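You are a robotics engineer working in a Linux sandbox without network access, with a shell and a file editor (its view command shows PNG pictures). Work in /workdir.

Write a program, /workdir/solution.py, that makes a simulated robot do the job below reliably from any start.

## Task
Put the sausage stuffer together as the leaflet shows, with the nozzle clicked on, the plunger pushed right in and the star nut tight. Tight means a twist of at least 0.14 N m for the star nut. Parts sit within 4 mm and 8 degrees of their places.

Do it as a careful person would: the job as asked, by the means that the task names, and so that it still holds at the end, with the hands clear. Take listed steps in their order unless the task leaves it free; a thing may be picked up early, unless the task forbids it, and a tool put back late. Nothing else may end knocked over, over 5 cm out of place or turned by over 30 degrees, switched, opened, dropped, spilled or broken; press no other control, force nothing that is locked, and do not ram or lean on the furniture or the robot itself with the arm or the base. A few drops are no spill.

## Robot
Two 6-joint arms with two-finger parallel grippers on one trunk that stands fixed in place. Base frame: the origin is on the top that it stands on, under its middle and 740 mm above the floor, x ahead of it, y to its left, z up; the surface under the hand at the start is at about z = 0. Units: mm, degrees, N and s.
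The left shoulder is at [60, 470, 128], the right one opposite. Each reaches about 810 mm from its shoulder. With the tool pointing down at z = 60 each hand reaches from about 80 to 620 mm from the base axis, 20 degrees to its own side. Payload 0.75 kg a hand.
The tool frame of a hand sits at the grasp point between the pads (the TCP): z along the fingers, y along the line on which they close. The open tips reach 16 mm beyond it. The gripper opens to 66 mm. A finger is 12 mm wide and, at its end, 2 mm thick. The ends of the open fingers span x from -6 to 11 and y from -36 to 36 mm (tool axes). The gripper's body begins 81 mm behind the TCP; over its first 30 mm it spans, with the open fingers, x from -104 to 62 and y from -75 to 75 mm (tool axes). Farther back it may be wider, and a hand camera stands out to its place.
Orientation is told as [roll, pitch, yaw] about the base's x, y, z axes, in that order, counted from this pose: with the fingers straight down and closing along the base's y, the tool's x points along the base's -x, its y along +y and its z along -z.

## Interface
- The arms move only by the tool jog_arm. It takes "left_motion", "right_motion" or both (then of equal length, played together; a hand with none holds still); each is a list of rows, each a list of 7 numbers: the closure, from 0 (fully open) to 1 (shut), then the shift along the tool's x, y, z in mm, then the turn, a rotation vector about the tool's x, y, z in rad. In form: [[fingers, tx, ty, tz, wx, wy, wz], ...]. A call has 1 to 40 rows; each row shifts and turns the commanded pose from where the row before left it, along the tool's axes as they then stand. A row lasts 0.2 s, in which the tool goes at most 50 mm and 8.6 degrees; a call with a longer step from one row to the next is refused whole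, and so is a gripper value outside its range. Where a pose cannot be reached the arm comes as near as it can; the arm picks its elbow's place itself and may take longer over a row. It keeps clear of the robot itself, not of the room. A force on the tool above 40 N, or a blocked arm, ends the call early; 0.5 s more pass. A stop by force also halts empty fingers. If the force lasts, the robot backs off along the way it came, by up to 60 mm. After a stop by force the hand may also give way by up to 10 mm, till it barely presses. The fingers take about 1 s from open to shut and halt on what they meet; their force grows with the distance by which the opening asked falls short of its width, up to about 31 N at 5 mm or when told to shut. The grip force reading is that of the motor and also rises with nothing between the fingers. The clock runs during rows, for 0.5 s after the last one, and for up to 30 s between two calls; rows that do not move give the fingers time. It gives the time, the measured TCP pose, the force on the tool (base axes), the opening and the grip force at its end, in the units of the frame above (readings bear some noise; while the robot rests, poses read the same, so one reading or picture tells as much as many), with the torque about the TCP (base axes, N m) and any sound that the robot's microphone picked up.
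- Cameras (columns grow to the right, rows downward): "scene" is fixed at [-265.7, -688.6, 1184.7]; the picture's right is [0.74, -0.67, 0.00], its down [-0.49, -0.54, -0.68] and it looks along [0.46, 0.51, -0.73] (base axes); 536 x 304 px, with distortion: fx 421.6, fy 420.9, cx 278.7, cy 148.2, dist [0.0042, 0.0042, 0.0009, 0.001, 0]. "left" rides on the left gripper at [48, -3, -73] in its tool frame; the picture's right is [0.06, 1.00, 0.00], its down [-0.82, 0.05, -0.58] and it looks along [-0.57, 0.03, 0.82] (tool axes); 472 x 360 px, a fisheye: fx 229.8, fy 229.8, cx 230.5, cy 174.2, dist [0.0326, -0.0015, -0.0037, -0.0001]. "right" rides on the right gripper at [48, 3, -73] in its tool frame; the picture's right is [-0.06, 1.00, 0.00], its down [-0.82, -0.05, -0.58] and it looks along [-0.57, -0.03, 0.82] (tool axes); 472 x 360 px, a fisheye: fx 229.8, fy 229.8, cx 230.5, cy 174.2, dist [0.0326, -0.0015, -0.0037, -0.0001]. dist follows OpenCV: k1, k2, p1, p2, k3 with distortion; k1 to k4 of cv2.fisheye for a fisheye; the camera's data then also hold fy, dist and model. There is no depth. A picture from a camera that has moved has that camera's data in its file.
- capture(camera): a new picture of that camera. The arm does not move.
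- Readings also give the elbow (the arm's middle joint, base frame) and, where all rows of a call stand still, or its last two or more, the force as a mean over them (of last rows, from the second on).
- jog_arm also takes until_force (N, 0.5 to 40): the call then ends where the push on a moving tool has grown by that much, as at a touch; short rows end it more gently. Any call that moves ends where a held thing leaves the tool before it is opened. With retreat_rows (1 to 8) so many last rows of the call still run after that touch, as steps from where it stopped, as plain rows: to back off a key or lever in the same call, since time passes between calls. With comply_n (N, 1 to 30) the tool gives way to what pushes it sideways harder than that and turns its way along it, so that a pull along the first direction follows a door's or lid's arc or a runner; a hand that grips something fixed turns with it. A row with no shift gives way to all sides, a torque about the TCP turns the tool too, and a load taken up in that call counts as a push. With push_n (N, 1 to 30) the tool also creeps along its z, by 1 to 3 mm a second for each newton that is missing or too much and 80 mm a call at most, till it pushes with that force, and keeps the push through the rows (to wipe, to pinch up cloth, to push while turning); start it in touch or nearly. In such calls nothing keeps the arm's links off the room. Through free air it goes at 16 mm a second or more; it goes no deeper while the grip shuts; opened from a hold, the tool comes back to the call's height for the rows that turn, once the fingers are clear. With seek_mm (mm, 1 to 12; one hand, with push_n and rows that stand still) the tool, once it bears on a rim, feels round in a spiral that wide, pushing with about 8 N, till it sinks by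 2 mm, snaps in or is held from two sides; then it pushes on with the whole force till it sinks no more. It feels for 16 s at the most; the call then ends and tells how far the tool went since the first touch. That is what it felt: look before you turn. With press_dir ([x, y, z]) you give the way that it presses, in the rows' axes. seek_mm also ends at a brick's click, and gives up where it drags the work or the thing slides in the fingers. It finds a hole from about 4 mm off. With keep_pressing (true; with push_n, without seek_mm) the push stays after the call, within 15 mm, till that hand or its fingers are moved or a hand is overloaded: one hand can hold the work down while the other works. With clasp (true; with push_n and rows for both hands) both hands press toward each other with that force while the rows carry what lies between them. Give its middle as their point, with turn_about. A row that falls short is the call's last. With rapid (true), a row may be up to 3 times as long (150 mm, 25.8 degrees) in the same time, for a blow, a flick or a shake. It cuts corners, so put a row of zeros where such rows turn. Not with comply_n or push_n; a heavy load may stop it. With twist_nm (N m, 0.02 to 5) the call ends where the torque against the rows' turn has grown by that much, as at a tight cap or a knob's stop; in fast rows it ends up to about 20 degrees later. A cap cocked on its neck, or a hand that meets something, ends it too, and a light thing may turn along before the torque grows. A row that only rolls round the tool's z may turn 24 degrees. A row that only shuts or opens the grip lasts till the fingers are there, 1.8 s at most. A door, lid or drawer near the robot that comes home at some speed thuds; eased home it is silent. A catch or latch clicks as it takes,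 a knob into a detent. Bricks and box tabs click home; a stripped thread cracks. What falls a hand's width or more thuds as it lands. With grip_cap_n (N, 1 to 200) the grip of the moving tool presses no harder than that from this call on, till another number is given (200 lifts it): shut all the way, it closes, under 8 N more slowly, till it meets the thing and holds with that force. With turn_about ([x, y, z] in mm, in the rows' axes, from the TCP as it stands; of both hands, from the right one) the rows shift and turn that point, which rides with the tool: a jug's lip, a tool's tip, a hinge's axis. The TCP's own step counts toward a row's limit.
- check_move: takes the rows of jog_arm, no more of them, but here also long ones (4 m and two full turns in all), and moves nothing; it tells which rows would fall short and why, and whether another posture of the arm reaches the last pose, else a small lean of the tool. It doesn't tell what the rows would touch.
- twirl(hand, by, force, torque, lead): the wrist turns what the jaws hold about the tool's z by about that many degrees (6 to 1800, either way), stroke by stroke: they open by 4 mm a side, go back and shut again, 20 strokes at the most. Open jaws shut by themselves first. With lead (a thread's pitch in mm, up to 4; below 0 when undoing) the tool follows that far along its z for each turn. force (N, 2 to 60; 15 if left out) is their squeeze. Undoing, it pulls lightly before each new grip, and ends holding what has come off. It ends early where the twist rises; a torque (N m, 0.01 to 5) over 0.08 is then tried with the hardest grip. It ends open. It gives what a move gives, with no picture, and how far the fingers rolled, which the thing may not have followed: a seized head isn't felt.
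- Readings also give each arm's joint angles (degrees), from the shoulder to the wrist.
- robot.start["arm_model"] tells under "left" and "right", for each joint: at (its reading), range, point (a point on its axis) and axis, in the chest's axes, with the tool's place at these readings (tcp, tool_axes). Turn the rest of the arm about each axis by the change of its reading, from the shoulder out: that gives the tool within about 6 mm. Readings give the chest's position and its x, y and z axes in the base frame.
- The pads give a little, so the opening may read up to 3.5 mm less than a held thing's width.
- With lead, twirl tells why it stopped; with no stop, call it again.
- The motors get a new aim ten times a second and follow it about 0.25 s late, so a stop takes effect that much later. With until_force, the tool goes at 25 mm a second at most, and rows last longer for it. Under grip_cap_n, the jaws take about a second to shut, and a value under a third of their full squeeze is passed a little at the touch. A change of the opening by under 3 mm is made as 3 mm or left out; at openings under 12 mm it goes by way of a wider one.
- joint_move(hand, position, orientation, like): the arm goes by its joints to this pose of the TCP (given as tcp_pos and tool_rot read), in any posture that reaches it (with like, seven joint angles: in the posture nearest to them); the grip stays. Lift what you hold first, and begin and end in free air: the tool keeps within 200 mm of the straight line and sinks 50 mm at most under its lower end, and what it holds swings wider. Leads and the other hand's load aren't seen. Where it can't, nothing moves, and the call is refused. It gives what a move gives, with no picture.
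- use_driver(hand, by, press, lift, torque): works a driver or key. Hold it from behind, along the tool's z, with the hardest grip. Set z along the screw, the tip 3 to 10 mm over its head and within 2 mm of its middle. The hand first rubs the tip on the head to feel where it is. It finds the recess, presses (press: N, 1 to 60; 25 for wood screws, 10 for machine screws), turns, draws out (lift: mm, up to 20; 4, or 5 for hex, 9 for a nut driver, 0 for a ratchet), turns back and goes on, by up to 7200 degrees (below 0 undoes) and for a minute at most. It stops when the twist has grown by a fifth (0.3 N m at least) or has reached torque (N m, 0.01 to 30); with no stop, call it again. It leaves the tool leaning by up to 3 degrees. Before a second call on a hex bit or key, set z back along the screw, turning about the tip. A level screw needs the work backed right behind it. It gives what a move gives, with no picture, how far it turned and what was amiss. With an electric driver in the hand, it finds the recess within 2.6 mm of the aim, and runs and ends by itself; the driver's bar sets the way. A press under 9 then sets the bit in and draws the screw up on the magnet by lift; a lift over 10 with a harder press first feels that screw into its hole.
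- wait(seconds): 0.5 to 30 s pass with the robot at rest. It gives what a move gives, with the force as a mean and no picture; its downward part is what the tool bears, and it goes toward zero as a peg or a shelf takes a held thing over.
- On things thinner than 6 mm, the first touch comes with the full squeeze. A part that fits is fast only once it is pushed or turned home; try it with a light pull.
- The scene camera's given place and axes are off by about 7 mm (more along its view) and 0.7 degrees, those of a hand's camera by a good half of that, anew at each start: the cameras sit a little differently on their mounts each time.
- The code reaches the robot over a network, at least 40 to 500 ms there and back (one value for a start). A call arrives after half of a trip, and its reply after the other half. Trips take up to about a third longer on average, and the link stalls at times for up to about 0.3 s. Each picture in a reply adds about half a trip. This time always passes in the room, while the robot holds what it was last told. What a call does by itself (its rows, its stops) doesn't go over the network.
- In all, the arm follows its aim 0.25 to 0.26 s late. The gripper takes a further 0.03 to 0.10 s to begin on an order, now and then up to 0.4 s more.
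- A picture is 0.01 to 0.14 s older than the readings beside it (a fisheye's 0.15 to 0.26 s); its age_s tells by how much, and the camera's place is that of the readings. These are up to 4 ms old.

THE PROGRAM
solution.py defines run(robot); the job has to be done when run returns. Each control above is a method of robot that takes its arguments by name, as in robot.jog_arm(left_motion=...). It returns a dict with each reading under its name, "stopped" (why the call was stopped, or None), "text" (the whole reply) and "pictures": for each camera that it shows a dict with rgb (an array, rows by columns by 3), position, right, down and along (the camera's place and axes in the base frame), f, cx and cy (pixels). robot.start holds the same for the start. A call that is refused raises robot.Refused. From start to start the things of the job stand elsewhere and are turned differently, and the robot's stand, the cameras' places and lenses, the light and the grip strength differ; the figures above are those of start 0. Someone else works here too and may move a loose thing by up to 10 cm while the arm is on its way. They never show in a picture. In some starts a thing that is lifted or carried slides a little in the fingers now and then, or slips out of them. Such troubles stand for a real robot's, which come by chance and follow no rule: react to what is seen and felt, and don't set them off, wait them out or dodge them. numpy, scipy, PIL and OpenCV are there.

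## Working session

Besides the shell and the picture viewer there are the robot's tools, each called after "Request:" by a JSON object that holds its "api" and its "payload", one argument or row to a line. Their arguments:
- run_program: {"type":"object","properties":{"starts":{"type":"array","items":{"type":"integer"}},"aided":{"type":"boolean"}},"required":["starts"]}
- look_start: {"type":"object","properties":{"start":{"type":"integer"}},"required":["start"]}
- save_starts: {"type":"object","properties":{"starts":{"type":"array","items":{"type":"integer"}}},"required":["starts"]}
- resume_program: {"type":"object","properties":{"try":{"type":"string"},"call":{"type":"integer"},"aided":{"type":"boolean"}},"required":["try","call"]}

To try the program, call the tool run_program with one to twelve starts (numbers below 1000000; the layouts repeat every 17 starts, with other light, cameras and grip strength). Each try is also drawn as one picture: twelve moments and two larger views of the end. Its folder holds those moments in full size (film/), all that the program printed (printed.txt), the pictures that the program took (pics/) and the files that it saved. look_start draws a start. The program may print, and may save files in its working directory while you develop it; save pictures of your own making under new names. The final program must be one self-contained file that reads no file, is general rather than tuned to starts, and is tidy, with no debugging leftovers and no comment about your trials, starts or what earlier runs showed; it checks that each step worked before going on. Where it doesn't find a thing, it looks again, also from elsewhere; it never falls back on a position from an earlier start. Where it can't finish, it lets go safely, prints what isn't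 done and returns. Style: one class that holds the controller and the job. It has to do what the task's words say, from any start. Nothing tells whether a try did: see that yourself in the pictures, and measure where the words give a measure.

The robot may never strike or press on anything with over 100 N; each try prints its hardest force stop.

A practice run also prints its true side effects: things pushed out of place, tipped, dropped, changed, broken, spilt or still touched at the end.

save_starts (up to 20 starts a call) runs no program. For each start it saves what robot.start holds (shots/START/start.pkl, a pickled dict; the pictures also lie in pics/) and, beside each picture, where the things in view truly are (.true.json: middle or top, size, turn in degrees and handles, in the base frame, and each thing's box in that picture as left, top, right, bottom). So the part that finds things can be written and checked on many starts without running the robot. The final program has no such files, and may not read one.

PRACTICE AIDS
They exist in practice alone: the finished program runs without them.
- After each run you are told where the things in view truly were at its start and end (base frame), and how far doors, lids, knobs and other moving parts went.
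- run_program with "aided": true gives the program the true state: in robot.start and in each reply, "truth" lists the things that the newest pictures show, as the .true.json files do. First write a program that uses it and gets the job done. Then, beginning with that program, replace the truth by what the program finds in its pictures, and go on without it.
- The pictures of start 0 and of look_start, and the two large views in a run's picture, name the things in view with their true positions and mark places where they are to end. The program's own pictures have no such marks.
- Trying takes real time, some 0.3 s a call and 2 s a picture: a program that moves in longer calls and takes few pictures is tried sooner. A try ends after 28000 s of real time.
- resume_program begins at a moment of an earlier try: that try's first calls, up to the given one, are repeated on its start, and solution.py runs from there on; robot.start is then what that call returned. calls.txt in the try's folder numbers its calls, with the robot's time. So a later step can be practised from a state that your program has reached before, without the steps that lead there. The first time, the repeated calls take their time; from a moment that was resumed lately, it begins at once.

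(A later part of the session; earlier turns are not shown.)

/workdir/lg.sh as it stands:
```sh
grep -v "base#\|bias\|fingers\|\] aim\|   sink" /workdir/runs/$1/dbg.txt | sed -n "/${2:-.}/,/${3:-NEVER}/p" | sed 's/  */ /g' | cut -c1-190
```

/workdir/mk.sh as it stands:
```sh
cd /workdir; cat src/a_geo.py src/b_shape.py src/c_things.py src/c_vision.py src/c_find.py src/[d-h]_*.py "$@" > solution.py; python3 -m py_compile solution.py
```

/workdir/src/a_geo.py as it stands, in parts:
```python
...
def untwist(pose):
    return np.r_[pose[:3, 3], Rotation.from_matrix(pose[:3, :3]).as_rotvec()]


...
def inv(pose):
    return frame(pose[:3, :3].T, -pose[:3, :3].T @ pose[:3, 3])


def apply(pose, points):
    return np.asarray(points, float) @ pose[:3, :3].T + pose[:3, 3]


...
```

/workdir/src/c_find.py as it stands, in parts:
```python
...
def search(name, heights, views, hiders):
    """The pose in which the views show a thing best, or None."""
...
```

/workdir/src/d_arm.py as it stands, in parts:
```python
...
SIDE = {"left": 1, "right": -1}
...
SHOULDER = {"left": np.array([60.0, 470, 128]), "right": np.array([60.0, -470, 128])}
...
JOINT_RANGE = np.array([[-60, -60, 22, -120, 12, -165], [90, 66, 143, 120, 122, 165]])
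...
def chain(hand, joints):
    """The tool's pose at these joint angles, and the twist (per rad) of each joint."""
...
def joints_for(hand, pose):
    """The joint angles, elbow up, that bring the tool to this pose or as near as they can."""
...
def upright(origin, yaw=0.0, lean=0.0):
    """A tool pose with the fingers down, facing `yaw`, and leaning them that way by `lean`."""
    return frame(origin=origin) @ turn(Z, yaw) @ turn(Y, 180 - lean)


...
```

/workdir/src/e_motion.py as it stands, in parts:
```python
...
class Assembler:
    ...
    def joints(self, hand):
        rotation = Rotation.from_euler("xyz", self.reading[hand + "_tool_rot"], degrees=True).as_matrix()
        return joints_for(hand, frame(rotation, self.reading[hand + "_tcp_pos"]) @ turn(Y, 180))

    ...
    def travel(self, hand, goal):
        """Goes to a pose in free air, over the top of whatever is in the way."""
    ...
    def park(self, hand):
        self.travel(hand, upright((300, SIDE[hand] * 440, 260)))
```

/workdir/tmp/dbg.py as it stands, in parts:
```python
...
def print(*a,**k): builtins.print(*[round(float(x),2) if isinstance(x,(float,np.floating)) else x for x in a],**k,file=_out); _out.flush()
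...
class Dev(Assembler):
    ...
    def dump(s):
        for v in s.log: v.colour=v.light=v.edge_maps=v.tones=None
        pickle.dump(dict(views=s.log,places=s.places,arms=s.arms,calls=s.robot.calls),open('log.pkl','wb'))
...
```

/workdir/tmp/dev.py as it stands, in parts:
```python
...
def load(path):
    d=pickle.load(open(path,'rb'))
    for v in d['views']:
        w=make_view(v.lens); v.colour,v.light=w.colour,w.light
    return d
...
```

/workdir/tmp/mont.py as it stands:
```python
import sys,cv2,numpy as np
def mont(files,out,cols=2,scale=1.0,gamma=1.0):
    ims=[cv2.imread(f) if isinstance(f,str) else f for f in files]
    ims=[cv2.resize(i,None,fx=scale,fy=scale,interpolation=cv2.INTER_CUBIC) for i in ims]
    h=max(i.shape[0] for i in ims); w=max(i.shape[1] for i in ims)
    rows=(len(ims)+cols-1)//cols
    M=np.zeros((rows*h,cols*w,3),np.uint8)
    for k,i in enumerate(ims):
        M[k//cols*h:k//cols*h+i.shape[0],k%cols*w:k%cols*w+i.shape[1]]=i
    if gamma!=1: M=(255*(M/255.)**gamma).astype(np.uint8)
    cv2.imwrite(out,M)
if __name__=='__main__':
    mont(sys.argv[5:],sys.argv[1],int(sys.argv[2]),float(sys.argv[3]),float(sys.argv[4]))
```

```bash
cd /workdir; sh lg.sh 028_start4 | cut -c1-150
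```

```text
 located#0 s0.92 w45 l0.99 [195.6 371.3 28.6] ypr -87.7 1.6 -0.0 nozzle
457s [234] plan 5.47 [ 27. 0. 9. 0. 180. 0.] [ 27. 3.8 8.2 -0. 175.7 -39. ]
 spot#1 s0.92 w77 l0.99 [194.1 371.5 29.8] ypr -87.2 1.0 -0.0 nozzle
 spot#2 s0.91 w79 l0.96 [194.3 371.9 30. ] ypr -87.3 0.5 -0.0 nozzle
 spot#3 s0.88 w95 l0.88 [194.3 371.8 30.6] ypr -88.5 -1.1 0.1 nozzle
482s [252] shut 32.4 33.8 [ 0.2 -0.9 1. 0.1 0.1 0.2]
 gauge#4 s0.86 w68 l0.00 [195. 372.1 89.6] ypr -94.4 -1.9 -24.9 nozzle 32.4 [ 1.2 2.7 2.3 -0.1 3.2 -5.2]
 gauge#5 s0.88 w69 l0.00 [323. 273.3 92.7] ypr -89.4 -0.1 -0.2 nozzle 32.4 [-0.4 -0. -0.3 0. -0.3 -0.1]
496s [261] bring [ 0.5 0.6 -0.7 -0.2 0.2 -0.2] [ 0.5 0.5 -0.9] [-3.2, 3.6, -0.9]
 gauge#6 s0.91 w71 l0.00 [321.6 252. 66.9] ypr -89.7 0.0 -0.1 nozzle 32.4 [ 0.3 -0.2 0.1 0. -0.1 0.1]
500s [265] bring [ 0.2 -0.9 0.6 -0.4 0.8 0.4] [ 0.2 -0.6 -0. ] [-3.7, 3.4, -0.9]
MARK before call 265 t=500
501s [266] enter 16 [-16.6 0. 0.7 -0.3 0.2 0. ] [-2.4, 1.2, 0.4]
502s [267] enter 13 [-13.3 -0. 0.4 0.2 -0.3 -0.1] [0.8, -0.4, 1.7]
505s [269] enter 10 [-10.6 0.4 0.2 0.6 -0.6 -0. ] [-2.2, 2.3, 0.4]
508s [272] enter 7 [-8.4 0.7 -0.5 1. -1. 0.1] [-0.4, 1.3, -0.8]
 gauge#7 s0.94 w73 l0.00 [321.6 235.9 67.7] ypr -89.2 0.4 0.9 nozzle 32.4 [-0.2 0.1 -0. -0.1 0.7 0.4]
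509s [274] seen [-8.7 0.4 -0.1 0.9 -0.3 0.4]
 TRUTH [('stuffer barrel', [321.0, 117.0, 68.0], 90), ('sausage nozzle', [321.0, 233.0, 67.0], 91)]
512s [276] push 7 [-5.8 0.5 -0.1 0.2 -0.2 0.1] [-2.4, 10.1, -0.9]
 gauge#8 s0.94 w71 l0.00 [321. 232.6 67.8] ypr -88.3 0.2 -0.0 nozzle 32.2 [-0.2 -0.6 0.1 -0.1 0. 1.3]
513s [278] seen [-5.4 -0.2 0. -0.1 -0.1 1.3]
 TRUTH [('stuffer barrel', [321.0, 117.0, 68.0], 90), ('sausage nozzle', [320.0, 229.0, 67.0], 91)]
516s [280] push 11 [-4. 0.2 0.1 -0. -0.2 0.3] [-2.8, 13.4, -3.6]
 gauge#9 s0.94 w72 l0.00 [320.4 231.4 68.1] ypr -87.6 -0.2 -0.2 nozzle 32.2 [-0.5 -1.2 0.4 -0.1 0.3 2. ]
518s [282] seen [-4.2 -0.8 0.3 -0.2 0.2 2.1]
 TRUTH [('stuffer barrel', [321.0, 117.0, 68.0], 90), ('sausage nozzle', [319.0, 228.0, 67.0], 91)]
520s [284] push 15 [-3.3 0.1 0.2 -0. -0.2 0.1] [-3.0, 17.2, -3.4]
 gauge#10 s0.93 w72 l0.00 [320.3 230.8 68. ] ypr -87.3 -0.1 -0.1 nozzle 32.2 [-0.5 -1.2 0.4 -0.1 0.3 2.5]
522s [286] seen [-3.6 -1. 0.3 -0.1 0.1 2.4]
 TRUTH [('stuffer barrel', [321.0, 117.0, 68.0], 90), ('sausage nozzle', [319.0, 228.0, 67.0], 91)]
524s [288] push 18 [-2.4 -0. 0.2 -0. -0.2 0.3] [-1.8, 17.6, -1.4]
 [289] TEXT None ['heard: snap']
 gauge#11 s0.94 w74 l0.00 [319.2 227.1 68.6] ypr -87.2 0.0 -0.0 nozzle 32.2 [-0.9 -1. 0.5 -0.3 0.4 2.7]
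526s [290] seen [ 0.1 -2. 0.8 -0.1 0. 2.4]
 TRUTH [('stuffer barrel', [320.0, 117.0, 68.0], 90), ('sausage nozzle', [318.0, 224.0, 68.0], 91)]
528s [292] push 22 [ 0.9 -0.6 0.3 0.2 -0.4 -0.6] [-0.9, 20.3, -3.3]
 gauge#12 s0.94 w73 l0.00 [319.4 227. 68.8] ypr -87.7 -0.1 0.0 nozzle 32.2 [-0.9 -1.2 0.4 -0. 0.4 2.7]
530s [294] seen [ 0.2 -1.8 1. 0. 0.1 2. ]
 TRUTH [('stuffer barrel', [320.0, 117.0, 68.0], 90), ('sausage nozzle', [318.0, 224.0, 68.0], 91)]
532s [296] push 25 [ 1.1 -0.6 0.3 0.1 -0.3 -0.8] [-1.8, 23.1, -1.6]
 gauge#13 s0.94 w74 l0.00 [319.6 226.8 68.6] ypr -87.9 -0.5 0.0 nozzle 32.2 [-0.6 -1. 0.7 -0.1 0.8 2.7]
533s [298] seen [ 0.4 -1.6 0.8 -0. 0.5 1.7]
 TRUTH [('stuffer barrel', [320.0, 117.0, 68.0], 90), ('sausage nozzle', [318.0, 224.0, 68.0], 91)]
536s [300] push 28 [ 1.2 -0.6 0.3 -0. -0.3 -0.9] [1.8, 22.0, -1.0]
 gauge#14 s0.94 w70 l0.00 [319.7 226.7 68.7] ypr -88.1 -0.8 -0.1 nozzle 32.2 [-0.6 -1.1 0.9 -0.1 1.1 2.6]
537s [302] seen [ 0.5 -1.6 0.9 -0.2 0.9 1.6]
 TRUTH [('stuffer barrel', [319.0, 117.0, 68.0], 90), ('sausage nozzle', [318.0, 224.0, 68.0], 90)]
 TRUTH [('stuffer barrel', [321.0, 119.0, 68.0], 90), ('sausage nozzle', [320.0, 225.0, 68.0], 90)]
 part#15 s0.83 w77 l0.00 [322.8 122.7 67.8] ypr -89.5 -0.1 -0.5 barrel [-0.1 0.9 -0.1 -0.5 0.1 0.1]
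 part#15 s0.94 w65 l0.00 [321.1 228.3 67.6] ypr -88.0 -0.4 0.1 nozzle [-1.1 -0.1 -0.2 0.1 0.4 1.7]
 TRUTH [('stuffer barrel', [321.0, 119.0, 68.0], 90), ('sausage nozzle', [320.0, 225.0, 68.0], 90)]
 located#16 s0.87 w164 l0.78 [ 127.1 -166.7 32.3] ypr -117.3 1.0 -1.9 plunger
563s [316] plan 0.64 [ 12. 0. 6.2 -179.3 0. 15.7] [ 12. 0. 6.2 -179.3 0. 15.7]
 [318] TEXT None ["right hand out of reach, approached as far as the arm can: row 4 (row 4: the arm would meet the robot's body; short by 18.0 mm and 
 [319] TEXT None ["right hand out of reach, approached as far as the arm can: row 1 (row 1: the arm would meet the robot's body; short by 4.0 mm and 2
 spot#17 s0.87 w147 l0.77 [ 126.6 -168. 33.1] ypr -117.3 0.4 -0.2 plunger
 [323] TEXT None ["right hand out of reach, approached as far as the arm can: row 2 (row 2: the arm would meet the robot's body; short by 5.0 mm and 1
 [324] TEXT None ["right hand out of reach, approached as far as the arm can: row 1 (row 1: the arm would meet the robot's body; short by 6.0 mm and 4
 [325] TEXT None ["right hand out of reach, approached as far as the arm can: row 1 (row 1: the arm would meet the robot's body; short by 6.0 mm and 4
 [326] TEXT None ["right hand out of reach, approached as far as the arm can: row 1 (row 1: the arm would meet the robot's body; short by 5.0 mm and 4
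 [327] TEXT None ["right hand out of reach, approached as far as the arm can: row 1 (row 1: the arm would meet the robot's body; short by 5.0 mm and 4
 [328] TEXT None ["right hand out of reach, approached as far as the arm can: row 1 (row 1: the arm would meet the robot's body; short by 6.0 mm and 4
 [329] TEXT None ["right hand out of reach, approached as far as the arm can: row 1 (row 1: the arm would meet the robot's body; short by 5.0 mm and 4
 [330] TEXT None ["right hand out of reach, approached as far as the arm can: row 1 (row 1: the arm would meet the robot's body; short by 6.0 mm and 4
 [331] TEXT None ["right hand out of reach, approached as far as the arm can: row 1 (row 1: the arm would meet the robot's body; short by 5.0 mm and 4
 [332] TEXT None ["right hand out of reach, approached as far as the arm can: row 1 (row 1: the arm would meet the robot's body; short by 5.0 mm and 4
 [333] TEXT None ["right hand out of reach, approached as far as the arm can: row 1 (row 1: the arm would meet the robot's body; short by 5.0 mm and 4
 spot#18 s0.87 w148 l0.77 [ 126.7 -168.1 33.4] ypr -117.3 0.6 0.2 plunger
 [336] TEXT None ["right hand out of reach, approached as far as the arm can: row 2 (row 2: the arm would meet the robot's body; short by 4.0 mm and 1
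 [337] TEXT None ["right hand out of reach, approached as far as the arm can: row 1 (row 1: the arm would meet the robot's body; short by 6.0 mm and 4
 [338] TEXT None ["right hand out of reach, approached as far as the arm can: row 1 (row 1: the arm would meet the robot's body; short by 6.0 mm and 4
 [339] TEXT None ["right hand out of reach, approached as far as the arm can: row 1 (row 1: the arm would meet the robot's body; short by 6.0 mm and 4
 [340] TEXT None ["right hand out of reach, approached as far as the arm can: row 1 (row 1: the arm would meet the robot's body; short by 6.0 mm and 4
 [341] TEXT None ["right hand out of reach, approached as far as the arm can: row 1 (row 1: the arm would meet the robot's body; short by 5.0 mm and 4
 [342] TEXT None ["right hand out of reach, approached as far as the arm can: row 1 (row 1: the arm would meet the robot's body; short by 6.0 mm and 4
 [343] TEXT None ["right hand out of reach, approached as far as the arm can: row 1 (row 1: the arm would meet the robot's body; short by 6.0 mm and 4
 [344] TEXT None ["right hand out of reach, approached as far as the arm can: row 1 (row 1: the arm would meet the robot's body; short by 5.0 mm and 4
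 [345] TEXT None ["right hand out of reach, approached as far as the arm can: row 1 (row 1: the arm would meet the robot's body; short by 6.0 mm and 4
 [346] TEXT None ["right hand out of reach, approached as far as the arm can: row 1 (row 1: the arm would meet the robot's body; short by 6.0 mm and 4
 spot#19 s0.87 w147 l0.76 [ 126.5 -168.2 33.3] ypr -117.2 0.5 0.1 plunger
 [349] TEXT None ["right hand out of reach, approached as far as the arm can: row 1 (row 1: the arm would meet the robot's body; short by 6.0 mm and 4
610s [355] shut 0.0 25.9 [ -3.7 1.3 -124.4 -0.3 23.4 1.1]
 located#20 s0.87 w163 l0.78 [ 126.8 -166.7 32.9] ypr -117.4 1.2 -2.5 plunger
622s [364] plan 0.63 [ 12. 0. 6.2 -179.3 0. 15.7] [ 12. 0. 6.2 -179.3 0. 15.7]
 [366] TEXT None ["right hand out of reach, approached as far as the arm can: row 5 (row 5: the arm would meet the robot's body; short by 17.0 mm and 
 [367] TEXT None ["right hand out of reach, approached as far as the arm can: row 2 (row 2: the arm would meet the robot's body; short by 8.0 mm and 4
 spot#21 s0.87 w152 l0.73 [ 126.6 -168. 33.3] ypr -117.2 0.7 -0.9 plunger
 [371] TEXT None ["right hand out of reach, approached as far as the arm can: row 2 (row 2: the arm would meet the robot's body; short by 8.0 mm and 2
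 [372] TEXT None ["right hand out of reach, approached as far as the arm can: row 1 (row 1: the arm would meet the robot's body; short by 5.0 mm and 4
 [373] TEXT None ["right hand out of reach, approached as far as the arm can: row 1 (row 1: the arm would meet the robot's body; short by 4.0 mm and 4
 [374] TEXT None ["right hand out of reach, approached as far as the arm can: row 1 (row 1: the arm would meet the robot's body; short by 5.0 mm and 4
 [375] TEXT None ["right hand out of reach, approached as far as the arm can: row 1 (row 1: the arm would meet the robot's body; short by 5.0 mm and 4
 [376] TEXT None ["right hand out of reach, approached as far as the arm can: row 1 (row 1: the arm would meet the robot's body; short by 5.0 mm and 4
 [377] TEXT None ["right hand out of reach, approached as far as the arm can: row 1 (row 1: the arm would meet the robot's body; short by 5.0 mm and 4
 [378] TEXT None ["right hand out of reach, approached as far as the arm can: row 1 (row 1: the arm would meet the robot's body; short by 5.0 mm and 4
 [379] TEXT None ["right hand out of reach, approached as far as the arm can: row 1 (row 1: the arm would meet the robot's body; short by 5.0 mm and 4
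 [380] TEXT None ["right hand out of reach, approached as far as the arm can: row 1 (row 1: the arm would meet the robot's body; short by 4.0 mm and 4
 [381] TEXT None ["right hand out of reach, approached as far as the arm can: row 1 (row 1: the arm would meet the robot's body; short by 5.0 mm and 4
 spot#22 s0.86 w152 l0.72 [ 126.6 -168.2 33.2] ypr -117.2 0.7 -0.6 plunger
 [384] TEXT None ["right hand out of reach, approached as far as the arm can: row 2 (row 2: the arm would meet the robot's body; short by 5.0 mm and 1
 [385] TEXT None ["right hand out of reach, approached as far as the arm can: row 1 (row 1: the arm would meet the robot's body; short by 6.0 mm and 4
 [386] TEXT None ["right hand out of reach, approached as far as the arm can: row 1 (row 1: the arm would meet the robot's body; short by 5.0 mm and 4
 [387] TEXT None ["right hand out of reach, approached as far as the arm can: row 1 (row 1: the arm would meet the robot's body; short by 5.0 mm and 4
 [388] TEXT None ["right hand out of reach, approached as far as the arm can: row 1 (row 1: the arm would meet the robot's body; short by 5.0 mm and 4
 [389] TEXT None ["right hand out of reach, approached as far as the arm can: row 1 (row 1: the arm would meet the robot's body; short by 5.0 mm and 4
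 [390] TEXT None ["right hand out of reach, approached as far as the arm can: row 1 (row 1: the arm would meet the robot's body; short by 5.0 mm and 4
 [391] TEXT None ["right hand out of reach, approached as far as the arm can: row 1 (row 1: the arm would meet the robot's body; short by 5.0 mm and 4
 [392] TEXT None ["right hand out of reach, approached as far as the arm can: row 1 (row 1: the arm would meet the robot's body; short by 5.0 mm and 4
 [393] TEXT None ["right hand out of reach, approached as far as the arm can: row 1 (row 1: the arm would meet the robot's body; short by 4.0 mm and 4
 [394] TEXT None ["right hand out of reach, approached as far as the arm can: row 1 (row 1: the arm would meet the robot's body; short by 5.0 mm and 4
 spot#23 s0.86 w152 l0.73 [ 126.6 -168.2 33.1] ypr -117.2 0.7 -0.6 plunger
 [397] TEXT None ["right hand out of reach, approached as far as the arm can: row 1 (row 1: the arm would meet the robot's body; short by 5.0 mm and 4
670s [403] shut 0.0 26.2 [ -9.7 1.9 -107.9 -0.3 15.7 0.6]
 located#24 s0.86 w161 l0.78 [ 126.8 -167.1 33.2] ypr -117.3 1.2 -2.7 plunger
682s [412] plan 0.65 [ 12. 0. 6.2 -179.3 0. 15.7] [ 12. 0. 6.2 -179.3 0. 15.7]
 [414] TEXT None ["right hand out of reach, approached as far as the arm can: row 5 (row 5: the arm would meet the robot's body; short by 15.0 mm and 
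 [415] TEXT None ["right hand out of reach, approached as far as the arm can: row 1 (row 1: the arm would meet the robot's body; short by 5.0 mm and 2
 spot#25 s0.87 w152 l0.73 [ 127. -168.2 33.2] ypr -117.3 0.7 -1.1 plunger
 [419] TEXT None ["right hand out of reach, approached as far as the arm can: row 2 (row 2: the arm would meet the robot's body; short by 8.0 mm and 2
 [420] TEXT None ["right hand out of reach, approached as far as the arm can: row 1 (row 1: the arm would meet the robot's body; short by 5.0 mm and 4
 [421] TEXT None ["right hand out of reach, approached as far as the arm can: row 1 (row 1: the arm would meet the robot's body; short by 5.0 mm and 4
 [422] TEXT None ["right hand out of reach, approached as far as the arm can: row 1 (row 1: the arm would meet the robot's body; short by 5.0 mm and 4
 [423] TEXT None ["right hand out of reach, approached as far as the arm can: row 1 (row 1: the arm would meet the robot's body; short by 5.0 mm and 4
 [424] TEXT None ["right hand out of reach, approached as far as the arm can: row 1 (row 1: the arm would meet the robot's body; short by 5.0 mm and 4
 [425] TEXT None ["right hand out of reach, approached as far as the arm can: row 1 (row 1: the arm would meet the robot's body; short by 5.0 mm and 4
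 [426] TEXT None ["right hand out of reach, approached as far as the arm can: row 1 (row 1: the arm would meet the robot's body; short by 5.0 mm and 4
 [427] TEXT None ["right hand out of reach, approached as far as the arm can: row 1 (row 1: the arm would meet the robot's body; short by 5.0 mm and 4
 [428] TEXT None ["right hand out of reach, approached as far as the arm can: row 1 (row 1: the arm would meet the robot's body; short by 4.0 mm and 4
 [429] TEXT None ["right hand out of reach, approached as far as the arm can: row 1 (row 1: the arm would meet the robot's body; short by 5.0 mm and 4
 spot#26 s0.87 w152 l0.73 [ 126.9 -168.2 33.1] ypr -117.3 0.6 -0.7 plunger
 [432] TEXT None ["right hand out of reach, approached as far as the arm can: row 2 (row 2: the arm would meet the robot's body; short by 5.0 mm and 1
 [433] TEXT None ["right hand out of reach, approached as far as the arm can: row 1 (row 1: the arm would meet the robot's body; short by 7.0 mm and 4
 [434] TEXT None ["right hand out of reach, approached as far as the arm can: row 1 (row 1: the arm would meet the robot's body; short by 6.0 mm and 4
 [435] TEXT None ["right hand out of reach, approached as far as the arm can: row 1 (row 1: the arm would meet the robot's body; short by 5.0 mm and 4
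 [436] TEXT None ["right hand out of reach, approached as far as the arm can: row 1 (row 1: the arm would meet the robot's body; short by 5.0 mm and 4
 [437] TEXT None ["right hand out of reach, approached as far as the arm can: row 1 (row 1: the arm would meet the robot's body; short by 5.0 mm and 4
 [438] TEXT None ["right hand out of reach, approached as far as the arm can: row 1 (row 1: the arm would meet the robot's body; short by 5.0 mm and 4
 [439] TEXT None ["right hand out of reach, approached as far as the arm can: row 1 (row 1: the arm would meet the robot's body; short by 5.0 mm and 4
 [440] TEXT None ["right hand out of reach, approached as far as the arm can: row 1 (row 1: the arm would meet the robot's body; short by 5.0 mm and 4
 [441] TEXT None ["right hand out of reach, approached as far as the arm can: row 1 (row 1: the arm would meet the robot's body; short by 5.0 mm and 4
 [442] TEXT None ["right hand out of reach, approached as far as the arm can: row 1 (row 1: the arm would meet the robot's body; short by 5.0 mm and 4
 spot#27 s0.87 w151 l0.73 [ 126.7 -168.1 33.3] ypr -117.2 0.5 -0.5 plunger
 [445] TEXT None ["right hand out of reach, approached as far as the arm can: row 1 (row 1: the arm would meet the robot's body; short by 5.0 mm and 4
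729s [451] shut 0.0 25.4 [ -10.5 1.8 -111.7 -0.5 16.8 1. ]
 located#28 s0.87 w162 l0.78 [ 127.2 -166.5 32.1] ypr -117.3 1.2 -2.2 plunger
742s [460] plan 0.63 [ 12. 0. 6.2 -179.3 0. 15.7] [ 12. 0. 6.2 -179.3 0. 15.7]
 [462] TEXT None ["right hand out of reach, approached as far as the arm can: row 4 (row 4: the arm would meet the robot's body; short by 10.0 mm and 
 [463] TEXT None ["right hand out of reach, approached as far as the arm can: row 1 (row 1: the arm would meet the robot's body; short by 5.0 mm and 2
 spot#29 s0.87 w149 l0.76 [ 126.5 -168.2 33.2] ypr -117.2 0.4 -0.3 plunger
 [467] TEXT None ["right hand out of reach, approached as far as the arm can: row 2 (row 2: the arm would meet the robot's body; short by 6.0 mm and 2
 [468] TEXT None ["right hand out of reach, approached as far as the arm can: row 1 (row 1: the arm would meet the robot's body; short by 6.0 mm and 4
 [469] TEXT None ["right hand out of reach, approached as far as the arm can: row 1 (row 1: the arm would meet the robot's body; short by 5.0 mm and 4
 [470] TEXT None ["right hand out of reach, approached as far as the arm can: row 1 (row 1: the arm would meet the robot's body; short by 6.0 mm and 4
 [471] TEXT None ["right hand out of reach, approached as far as the arm can: row 1 (row 1: the arm would meet the robot's body; short by 6.0 mm and 4
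 [472] TEXT None ["right hand out of reach, approached as far as the arm can: row 1 (row 1: the arm would meet the robot's body; short by 5.0 mm and 4
 [473] TEXT None ["right hand out of reach, approached as far as the arm can: row 1 (row 1: the arm would meet the robot's body; short by 6.0 mm and 4
 [474] TEXT None ["right hand out of reach, approached as far as the arm can: row 1 (row 1: the arm would meet the robot's body; short by 6.0 mm and 4
 [475] TEXT None ["right hand out of reach, approached as far as the arm can: row 1 (row 1: the arm would meet the robot's body; short by 6.0 mm and 4
 [476] TEXT None ["right hand out of reach, approached as far as the arm can: row 1 (row 1: the arm would meet the robot's body; short by 5.0 mm and 4
 [477] TEXT None ["right hand out of reach, approached as far as the arm can: row 1 (row 1: the arm would meet the robot's body; short by 5.0 mm and 4
 spot#30 s0.87 w148 l0.77 [ 126.7 -167.9 33.2] ypr -117.2 0.5 -0.2 plunger
 [480] TEXT None ["right hand out of reach, approached as far as the arm can: row 2 (row 2: the arm would meet the robot's body; short by 4.0 mm and 1
 [481] TEXT None ["right hand out of reach, approached as far as the arm can: row 1 (row 1: the arm would meet the robot's body; short by 7.0 mm and 5
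 [482] TEXT None ["right hand out of reach, approached as far as the arm can: row 1 (row 1: the arm would meet the robot's body; short by 6.0 mm and 4
 [483] TEXT None ["right hand out of reach, approached as far as the arm can: row 1 (row 1: the arm would meet the robot's body; short by 6.0 mm and 4
 [484] TEXT None ["right hand out of reach, approached as far as the arm can: row 1 (row 1: the arm would meet the robot's body; short by 6.0 mm and 4
 [485] TEXT None ["right hand out of reach, approached as far as the arm can: row 1 (row 1: the arm would meet the robot's body; short by 5.0 mm and 4
 [486] TEXT None ["right hand out of reach, approached as far as the arm can: row 1 (row 1: the arm would meet the robot's body; short by 6.0 mm and 4
 [487] TEXT None ["right hand out of reach, approached as far as the arm can: row 1 (row 1: the arm would meet the robot's body; short by 6.0 mm and 4
 [488] TEXT None ["right hand out of reach, approached as far as the arm can: row 1 (row 1: the arm would meet the robot's body; short by 6.0 mm and 4
 [489] TEXT None ["right hand out of reach, approached as far as the arm can: row 1 (row 1: the arm would meet the robot's body; short by 6.0 mm and 4
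 [490] TEXT None ["right hand out of reach, approached as far as the arm can: row 1 (row 1: the arm would meet the robot's body; short by 6.0 mm and 4
 spot#31 s0.87 w149 l0.77 [ 126.7 -167.9 33.3] ypr -117.2 0.5 -0.2 plunger
 [493] TEXT None ["right hand out of reach, approached as far as the arm can: row 1 (row 1: the arm would meet the robot's body; short by 6.0 mm and 4
789s [499] shut 0.0 25.6 [ -10.3 2.7 -125.9 -0.6 21.3 1.2]
 located#32 s0.86 w162 l0.79 [ 126.9 -166.1 33.7] ypr -117.4 1.9 -2.4 plunger
801s [508] plan 0.56 [ 12. 0. 6.2 -179.3 0. 15.7] [ 12. 0. 6.2 -179.3 0. 15.7]
 [510] TEXT None ["right hand out of reach, approached as far as the arm can: row 4 (row 4: the arm would meet the robot's body; short by 14.0 mm and 
 [511] TEXT None ["right hand out of reach, approached as far as the arm can: row 2 (row 2: the arm would meet the robot's body; short by 7.0 mm and 3
 spot#33 s0.87 w150 l0.76 [ 126.6 -167.9 33.1] ypr -117.3 0.6 -0.5 plunger
 [515] TEXT None ["right hand out of reach, approached as far as the arm can: row 2 (row 2: the arm would meet the robot's body; short by 4.0 mm and 1
 [516] TEXT None ["right hand out of reach, approached as far as the arm can: row 1 (row 1: the arm would meet the robot's body; short by 5.0 mm and 4
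 [517] TEXT None ["right hand out of reach, approached as far as the arm can: row 1 (row 1: the arm would meet the robot's body; short by 5.0 mm and 4
 [518] TEXT None ["right hand out of reach, approached as far as the arm can: row 1 (row 1: the arm would meet the robot's body; short by 6.0 mm and 4
 [519] TEXT None ["right hand out of reach, approached as far as the arm can: row 1 (row 1: the arm would meet the robot's body; short by 5.0 mm and 4
 [520] TEXT None ["right hand out of reach, approached as far as the arm can: row 1 (row 1: the arm would meet the robot's body; short by 5.0 mm and 4
 [521] TEXT None ["right hand out of reach, approached as far as the arm can: row 1 (row 1: the arm would meet the robot's body; short by 5.0 mm and 4
 [522] TEXT None ["right hand out of reach, approached as far as the arm can: row 1 (row 1: the arm would meet the robot's body; short by 5.0 mm and 4
 [523] TEXT None ["right hand out of reach, approached as far as the arm can: row 1 (row 1: the arm would meet the robot's body; short by 5.0 mm and 4
 [524] TEXT None ["right hand out of reach, approached as far as the arm can: row 1 (row 1: the arm would meet the robot's body; short by 6.0 mm and 4
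 [525] TEXT None ["right hand out of reach, approached as far as the arm can: row 1 (row 1: the arm would meet the robot's body; short by 5.0 mm and 4
 spot#34 s0.87 w152 l0.73 [ 126.9 -168.1 32.9] ypr -117.3 0.4 -1.0 plunger
 [528] TEXT None ["right hand out of reach, approached as far as the arm can: row 3 (row 3: the arm would meet the robot's body; short by 8.0 mm and 1
 [529] TEXT None ["right hand out of reach, approached as far as the arm can: row 1 (row 1: the arm would meet the robot's body; short by 5.0 mm and 4
 [530] TEXT None ["right hand out of reach, approached as far as the arm can: row 1 (row 1: the arm would meet the robot's body; short by 5.0 mm and 4
 [531] TEXT None ["right hand out of reach, approached as far as the arm can: row 1 (row 1: the arm would meet the robot's body; short by 5.0 mm and 4
 [532] TEXT None ["right hand out of reach, approached as far as the arm can: row 1 (row 1: the arm would meet the robot's body; short by 5.0 mm and 4
 [533] TEXT None ["right hand out of reach, approached as far as the arm can: row 1 (row 1: the arm would meet the robot's body; short by 5.0 mm and 4
 [534] TEXT None ["right hand out of reach, approached as far as the arm can: row 1 (row 1: the arm would meet the robot's body; short by 5.0 mm and 4
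 [535] TEXT None ["right hand out of reach, approached as far as the arm can: row 1 (row 1: the arm would meet the robot's body; short by 5.0 mm and 4
 [536] TEXT None ["right hand out of reach, approached as far as the arm can: row 1 (row 1: the arm would meet the robot's body; short by 5.0 mm and 4
 [537] TEXT None ["right hand out of reach, approached as far as the arm can: row 1 (row 1: the arm would meet the robot's body; short by 5.0 mm and 4
 [538] TEXT None ["right hand out of reach, approached as far as the arm can: row 1 (row 1: the arm would meet the robot's body; short by 5.0 mm and 4
 spot#35 s0.87 w155 l0.73 [ 126.9 -167.9 33.1] ypr -117.3 0.5 -0.9 plunger
 [541] TEXT None ["right hand out of reach, approached as far as the arm can: row 1 (row 1: the arm would meet the robot's body; short by 5.0 mm and 4
849s [547] shut 0.0 26.1 [ -8.6 3.1 -113. 0.2 19.4 0.9]
 located#36 s0.86 w162 l0.78 [ 126.9 -167.1 33.3] ypr -117.3 1.0 -2.8 plunger
862s [556] plan 0.66 [ 12. 0. 6.2 -179.3 0. 15.7] [ 12. 0. 6.2 -179.3 0. 15.7]
 [558] TEXT None ["right hand out of reach, approached as far as the arm can: row 5 (row 5: the arm would meet the robot's body; short by 17.0 mm and 
 [559] TEXT None ["right hand out of reach, approached as far as the arm can: row 1 (row 1: the arm would meet the robot's body; short by 3.0 mm and 2
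 spot#37 s0.86 w154 l0.73 [ 126.9 -167.9 33.3] ypr -117.2 0.7 -1.1 plunger
 [563] TEXT None ["right hand out of reach, approached as far as the arm can: row 2 (row 2: the arm would meet the robot's body; short by 7.0 mm and 2
 [564] TEXT None ["right hand out of reach, approached as far as the arm can: row 1 (row 1: the arm would meet the robot's body; short by 4.0 mm and 4
 [565] TEXT None ["right hand out of reach, approached as far as the arm can: row 1 (row 1: the arm would meet the robot's body; short by 5.0 mm and 4
 [566] TEXT None ["right hand out of reach, approached as far as the arm can: row 1 (row 1: the arm would meet the robot's body; short by 5.0 mm and 4
 [567] TEXT None ["right hand out of reach, approached as far as the arm can: row 1 (row 1: the arm would meet the robot's body; short by 5.0 mm and 4
 [568] TEXT None ["right hand out of reach, approached as far as the arm can: row 1 (row 1: the arm would meet the robot's body; short by 5.0 mm and 4
 [569] TEXT None ["right hand out of reach, approached as far as the arm can: row 1 (row 1: the arm would meet the robot's body; short by 5.0 mm and 4
 [570] TEXT None ["right hand out of reach, approached as far as the arm can: row 1 (row 1: the arm would meet the robot's body; short by 5.0 mm and 4
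 [571] TEXT None ["right hand out of reach, approached as far as the arm can: row 1 (row 1: the arm would meet the robot's body; short by 5.0 mm and 4
 [572] TEXT None ["right hand out of reach, approached as far as the arm can: row 1 (row 1: the arm would meet the robot's body; short by 5.0 mm and 4
 [573] TEXT None ["right hand out of reach, approached as far as the arm can: row 1 (row 1: the arm would meet the robot's body; short by 5.0 mm and 4
 spot#38 s0.86 w154 l0.73 [ 127.1 -168.2 33.3] ypr -117.2 0.6 -0.8 plunger
 [576] TEXT None ["right hand out of reach, approached as far as the arm can: row 2 (row 2: the arm would meet the robot's body; short by 5.0 mm and 1
 [577] TEXT None ["right hand out of reach, approached as far as the arm can: row 1 (row 1: the arm would meet the robot's body; short by 6.0 mm and 4
 [578] TEXT None ["right hand out of reach, approached as far as the arm can: row 1 (row 1: the arm would meet the robot's body; short by 5.0 mm and 4
 [579] TEXT None ["right hand out of reach, approached as far as the arm can: row 1 (row 1: the arm would meet the robot's body; short by 5.0 mm and 4
 [580] TEXT None ["right hand out of reach, approached as far as the arm can: row 1 (row 1: the arm would meet the robot's body; short by 5.0 mm and 4
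 [581] TEXT None ["right hand out of reach, approached as far as the arm can: row 1 (row 1: the arm would meet the robot's body; short by 5.0 mm and 4
 [582] TEXT None ["right hand out of reach, approached as far as the arm can: row 1 (row 1: the arm would meet the robot's body; short by 5.0 mm and 4
 [583] TEXT None ["right hand out of reach, approached as far as the arm can: row 1 (row 1: the arm would meet the robot's body; short by 5.0 mm and 4
 [584] TEXT None ["right hand out of reach, approached as far as the arm can: row 1 (row 1: the arm would meet the robot's body; short by 5.0 mm and 4
 [585] TEXT None ["right hand out of reach, approached as far as the arm can: row 1 (row 1: the arm would meet the robot's body; short by 5.0 mm and 4
 [586] TEXT None ["right hand out of reach, approached as far as the arm can: row 1 (row 1: the arm would meet the robot's body; short by 5.0 mm and 4
 spot#39 s0.87 w156 l0.73 [ 126.8 -168.1 33.2] ypr -117.2 0.6 -0.6 plunger
 [589] TEXT None ["right hand out of reach, approached as far as the arm can: row 1 (row 1: the arm would meet the robot's body; short by 5.0 mm and 4
909s [595] shut 0.0 25.7 [ -7.4 2. -112.1 -0.4 17.4 1.2]
cpu 26.16 rss MB 312.42
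```

```bash
cd /workdir; cat > tmp/x11.py <<'E'
import re
def script(a):
    for h in SIDE: a.park(h)
    res=[]
    for hand in ('right','left'):
      a.travel(hand,upright(SHOULDER[hand]*(1,1,0)+(300,-SIDE[hand]*150,200),-SIDE[hand]*30))
      start=chain(hand,a.joints(hand))[0]
      for r,z,lean,yaw in itertools.product((230,290,350,410,470,540),(20,110,220),(0,25),(0,90,180,-90)):
        if hand=='left' and (z!=110 or yaw not in(0,90)): continue
        if lean==0 and yaw in(180,): continue
        ws=np.arange(40,116,2.5)
        poses=[upright(SHOULDER[hand]*(1,1,0)+(r*np.cos(np.radians(w)),-SIDE[hand]*r*np.sin(np.radians(w)),z),-SIDE[hand]*(w+min(yaw,160)),lean) for w in ws]
        js=joints_for(hand,poses[0])
        if min((js-JOINT_RANGE[0]).min(),(JOINT_RANGE[1]-js).min())<0: continue
        ps=[start]+poses
        rows=[[0.]+list(map(float,untwist(inv(p)@q))) for p,q in zip(ps,ps[1:])]
        try: t=a.robot._r.check_move(**{hand+'_motion':rows})['text']
        except Exception as e: t='EXC '+str(e)
        res.append((hand,r,z,lean,yaw,poses,t))
      a.park(hand)
    pickle.dump(res,open('probe.pkl','wb'))
E
sh mk.sh tmp/dbg.py tmp/x11.py
```

```text
(no output)
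```

Request:
{"api": "run_program", "payload": {
  "starts": [0],
  "aided": true
}}

```text
start 0: the program ran to its end; ended at 25 s after 134 calls; force stops 0; side effects: none; picture: runs/029_start0/film.png
truly, at the start (base frame, mm): stuffer barrel middle [273.0, 259.0, 42.0], turned 10.0 degrees; plunger middle [308.0, -132.0, 33.0], turned -83.0 degrees; stuffer lever middle [570.0, -306.0, 8.0], turned -90.0 degrees; sausage nozzle middle [446.0, 379.0, 30.0], turned -141.0 degrees; star nut middle [448.0, 276.0, 11.0], turned 154.0 degrees; plunger rest middle [307.0, -124.0, 14.0], turned -83.0 degrees; barrel rest middle [269.0, 260.0, 15.0], turned -80.0 degrees; nozzle rest middle [444.0, 374.0, 13.0], turned -121.0 degrees; lever rest middle [561.0, -272.0, 8.0], turned 180.0 degrees; leaflet middle [703.0, 117.0, 133.0], turned -89.0 degrees
truly, at the end (base frame, mm): stuffer barrel middle [273.0, 259.0, 42.0], turned 10.0 degrees; plunger middle [308.0, -132.0, 33.0], turned -83.0 degrees; stuffer lever middle [570.0, -306.0, 8.0], turned -90.0 degrees; sausage nozzle middle [446.0, 379.0, 30.0], turned -141.0 degrees; star nut middle [448.0, 276.0, 11.0], turned 154.0 degrees; nozzle rest middle [444.0, 374.0, 13.0], turned -121.0 degrees; barrel rest middle [269.0, 260.0, 15.0], turned -80.0 degrees; lever rest middle [561.0, -272.0, 8.0], turned 180.0 degrees; plunger rest middle [307.0, -124.0, 14.0], turned -83.0 degrees
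```

```bash
cd /workdir; head -c 600 runs/029_start0/dbg.txt; python3 - <<'E'
import pickle
res=pickle.load(open('/workdir/runs/029_start0/probe.pkl','rb')); print(len(res))
for k in (0,30,70): print(res[k][:5],res[k][-1][:500])
E
```

```text
cpu 1.14 rss MB 94.68
128
('right', 230, 20, 25, 90) right hand would fall short: row 25, 26, 27, 28, 29, 30, 31 (row 25: the arm would meet the robot's body; short by 10.0 mm and 3.0 degrees; no clear posture reaches the last pose from here; it does with the tool turned by [8.0, 28.0, -9.0] degrees about the base axes)
('right', 290, 220, 25, 180) right hand would fall short: row 18, 19, 20, 21, 22, 23, 24, 25, 26, 27, 28, 29, 30, 31 (row 18: the arm would meet the robot's body; short by 8.0 mm and 2.0 degrees; no clear posture reaches the last pose from here)
('right', 410, 220, 25, 180) right hand would fall short: row 18, 19, 20, 21, 22, 23, 24, 25, 26, 27, 28, 29, 30, 31 (row 18: the arm would meet the robot's body; short by 19.0 mm and 3.0 degrees; no clear posture reaches the last pose from here)
```

```bash
cd /workdir; cat > tmp/w4.py <<'E'
exec(open('/workdir/tmp/dev.py').read())
import re
res=pickle.load(open('/workdir/runs/029_start0/probe.pkl','rb'))
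for hand,r,z,lean,yaw,poses,t in res:
    m=re.search(r"\(row (\d+): ([^;]*); short by ([\d.]+)",t)
    if not m: print(hand,r,z,lean,yaw,t[:50]); continue
    k=int(m[1])-1; p=poses[k]; js=joints_for(hand,p)
    if hand=='right' and z!=220: print(r,z,lean,yaw,m[2][-8:],m[3],'waist %.0f'%js[0],'wrist',apply(p,(0,0,-199.7)).round(),'tcp',p[:3,3].round())
E
python3 tmp/w4.py | sed 's/  */ /g;s/\. / /g;s/\.\]/]/g'
```

```text
230 20 25 90 t's body 10.0 waist 80 wrist [ 103 -229 201] tcp [ 20 -243 20]
230 20 25 -90 t's body 10.0 waist 80 wrist [ 102 -229 201] tcp [ 175 -271 20]
230 110 0 0 t's body 11.0 waist 80 wrist [ 100 -243 310] tcp [ 100 -243 110]
230 110 0 90 t's body 11.0 waist 80 wrist [ 100 -243 310] tcp [ 100 -243 110]
230 110 0 -90 t's body 12.0 waist 80 wrist [ 100 -243 310] tcp [ 100 -243 110]
230 110 25 90 t's body 12.0 waist 80 wrist [ 103 -229 291] tcp [ 20 -243 110]
230 110 25 -90 t's body 11.0 waist 80 wrist [ 102 -229 291] tcp [ 175 -271 110]
290 20 0 0 t's body 13.0 waist 80 wrist [ 110 -184 220] tcp [ 110 -184 20]
290 20 0 90 t's body 13.0 waist 80 wrist [ 110 -184 220] tcp [ 110 -184 20]
290 20 0 -90 t's body 13.0 waist 80 wrist [ 110 -184 220] tcp [ 110 -184 20]
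290 20 25 90 t's body 7.0 waist 79 wrist [ 119 -174 201] tcp [ 35 -181 20]
290 20 25 -90 t's body 7.0 waist 79 wrist [ 119 -174 201] tcp [ 194 -213 20]
290 110 0 0 t's body 14.0 waist 80 wrist [ 110 -184 310] tcp [ 110 -184 110]
290 110 0 90 t's body 14.0 waist 80 wrist [ 110 -184 310] tcp [ 110 -184 110]
290 110 0 -90 t's body 15.0 waist 80 wrist [ 110 -184 310] tcp [ 110 -184 110]
290 110 25 0 t's body 12.0 waist 80 wrist [ 96 -268 291] tcp [ 110 -184 110]
290 110 25 90 t's body 9.0 waist 79 wrist [ 119 -174 291] tcp [ 35 -181 110]
290 110 25 -90 t's body 8.0 waist 79 wrist [ 119 -174 291] tcp [ 194 -213 110]
350 20 0 0 t's body 18.0 waist 80 wrist [ 121 -125 220] tcp [ 121 -125 20]
350 20 0 90 t's body 18.0 waist 80 wrist [ 121 -125 220] tcp [ 121 -125 20]
350 20 0 -90 t's body 18.0 waist 80 wrist [ 121 -125 220] tcp [ 121 -125 20]
350 20 25 0 t's body 16.0 waist 80 wrist [ 106 -208 201] tcp [ 121 -125 20]
350 20 25 90 t's body 10.0 waist 79 wrist [ 129 -117 201] tcp [ 45 -120 20]
350 20 25 -90 t's body 8.0 waist 79 wrist [ 131 -117 201] tcp [ 208 -153 20]
350 110 0 0 t's body 3.0 waist 78 wrist [ 136 -128 310] tcp [ 136 -128 110]
350 110 0 90 t's body 19.0 waist 80 wrist [ 121 -125 310] tcp [ 121 -125 110]
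350 110 0 -90 t's body 4.0 waist 78 wrist [ 136 -128 310] tcp [ 136 -128 110]
350 110 25 0 t's body 17.0 waist 80 wrist [ 106 -208 291] tcp [ 121 -125 110]
350 110 25 90 t's body 12.0 waist 79 wrist [ 129 -117 291] tcp [ 45 -120 110]
350 110 25 180 t's body 11.0 waist 79 wrist [145 -48 291] tcp [ 106 -123 110]
350 110 25 -90 t's body 9.0 waist 79 wrist [ 131 -117 291] tcp [ 208 -153 110]
410 20 0 0 t's body 4.0 waist 78 wrist [149 -70 220] tcp [149 -70 20]
410 20 0 90 t's body 21.0 waist 80 wrist [131 -66 220] tcp [131 -66 20]
410 20 0 -90 t's body 3.0 waist 78 wrist [149 -70 220] tcp [149 -70 20]
410 20 25 0 t's body 21.0 waist 80 wrist [ 117 -149 201] tcp [131 -66 20]
410 20 25 90 t's body 9.0 waist 78 wrist [144 -60 201] tcp [ 60 -60 20]
410 20 25 -90 t's body 15.0 waist 79 wrist [139 -59 201] tcp [217 -91 20]
410 110 0 0 t's body 4.0 waist 78 wrist [149 -70 310] tcp [149 -70 110]
410 110 0 90 t's body 4.0 waist 78 wrist [149 -70 310] tcp [149 -70 110]
410 110 0 -90 t's body 5.0 waist 78 wrist [149 -70 310] tcp [149 -70 110]
410 110 25 0 t's body 21.0 waist 80 wrist [ 117 -149 291] tcp [131 -66 110]
410 110 25 90 t's body 10.0 waist 78 wrist [144 -60 291] tcp [ 60 -60 110]
410 110 25 180 t's body 18.0 waist 79 wrist [152 11 291] tcp [114 -64 110]
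410 110 25 -90 t's body 18.0 waist 79 wrist [139 -59 291] tcp [217 -91 110]
470 20 0 0 t's body 4.0 waist 78 wrist [162 -11 220] tcp [162 -11 20]
470 20 0 90 t's body 4.0 waist 78 wrist [162 -11 220] tcp [162 -11 20]
470 20 0 -90 t's body 4.0 waist 78 wrist [162 -11 220] tcp [162 -11 20]
470 20 25 0 t's body 24.0 waist 80 wrist [127 -90 201] tcp [142 -7 20]
470 20 25 90 t's body 23.0 waist 80 wrist [144 -0 201] tcp [60 0 20]
470 20 25 180 t's body 21.0 waist 79 wrist [160 71 201] tcp [121 -4 20]
470 20 25 -90 t's body 7.0 waist 78 wrist [162 -3 201] tcp [240 -36 20]
470 110 0 0 t's body 4.0 waist 78 wrist [162 -11 310] tcp [162 -11 110]
470 110 0 90 t's body 5.0 waist 78 wrist [162 -11 310] tcp [162 -11 110]
470 110 0 -90 t's body 5.0 waist 78 wrist [162 -11 310] tcp [162 -11 110]
470 110 25 0 t's body 24.0 waist 80 wrist [127 -90 291] tcp [142 -7 110]
470 110 25 90 t's body 4.0 waist 77 wrist [165 -4 291] tcp [ 81 -0 110]
470 110 25 180 t's body 23.0 waist 79 wrist [160 71 291] tcp [121 -4 110]
470 110 25 -90 t's body 8.0 waist 78 wrist [162 -3 291] tcp [240 -36 110]
540 20 0 0 t's body 8.0 waist 78 wrist [177 57 220] tcp [177 57 20]
540 20 0 90 t's body 5.0 waist 78 wrist [177 57 220] tcp [177 57 20]
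540 20 0 -90 t's body 6.0 waist 78 wrist [177 57 220] tcp [177 57 20]
540 20 25 0 t's body 6.0 waist 78 wrist [159 -25 201] tcp [177 57 20]
540 20 25 90 t's body 14.0 waist 79 wrist [168 66 201] tcp [84 69 20]
540 20 25 -90 t's body 19.0 waist 79 wrist [165 66 201] tcp [245 37 20]
540 110 0 0 t's body 8.0 waist 78 wrist [177 57 310] tcp [177 57 110]
540 110 0 90 t's body 7.0 waist 78 wrist [177 57 310] tcp [177 57 110]
540 110 0 -90 t's body 8.0 waist 78 wrist [177 57 310] tcp [177 57 110]
540 110 25 0 t's body 6.0 waist 78 wrist [159 -25 291] tcp [177 57 110]
540 110 25 90 t's body 15.0 waist 79 wrist [168 66 291] tcp [ 84 69 110]
540 110 25 -90 t's body 20.0 waist 79 wrist [165 66 291] tcp [245 37 110]
```

```bash
cd /workdir; python3 - <<'E'
import pickle,numpy as np
exec(open('/workdir/tmp/dev.py').read())
d=pickle.load(open('/workdir/runs/028_start4/log.pkl','rb'))
print(max(c[3]['right_joint angles'][0] for c in d['calls'] if 'right_joint angles' in c[3]), d['arms']['right'].offsets, d['arms']['left'].offsets)
for r in glob.glob('/workdir/runs/027*/log.pkl'):
    d=pickle.load(open(r,'rb')); print(r[14:26],d['arms']['right'].offsets, d['arms']['left'].offsets)
E
grep -n "strain(" src/*.py | cut -c1-60
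```

```text
77.1 [-0.17 -0.07  0.1   1.16 -1.41 -0.39] [-0.28 -0.15  0.44 -0.53 -0.32 -0.21]
027_start13/ [ 2.25  0.48 -0.2  -4.37 -1.66 -0.21] [ 0.29  0.34 -0.05 -2.02  1.05 -0.19]
027_start4/l [-0.15 -0.07  0.09  1.18 -1.38 -0.36] [-0.26 -0.17  0.46 -0.54 -0.33 -0.23]
027_start15/ [-1.05 -0.5   0.11  1.63  1.36  0.36] [ 0.13 -0.06 -0.33  1.15 -0.37  0.32]
027_start7/l [ 1.96  0.97 -0.86 -3.81 -1.39 -0.14] [ 0.53  0.22  0.17 -1.79 -0.38  2.65]
027_start9/l [-1.27 -0.1  -0.2   4.6  -1.67  0.95] [ 1.36  0.27  0.15 -4.32 -1.86  0.39]
027_start5/l [-0.26  0.39 -0.55  1.55 -1.16  3.9 ] [ 1.3   0.73 -0.38 -4.19 -1.47  1.85]
src/d_arm.py:48:def strain(hand, pose):
src/f_look.py:98:            if strain(hand, pose) < 4 and i
src/g_hand.py:77:            options.append(Record(hold=hold
src/g_hand.py:88:            cost = option.cost + (roll / (1
src/g_hand.py:233:            if max(strain(hand, goal @ inv
```

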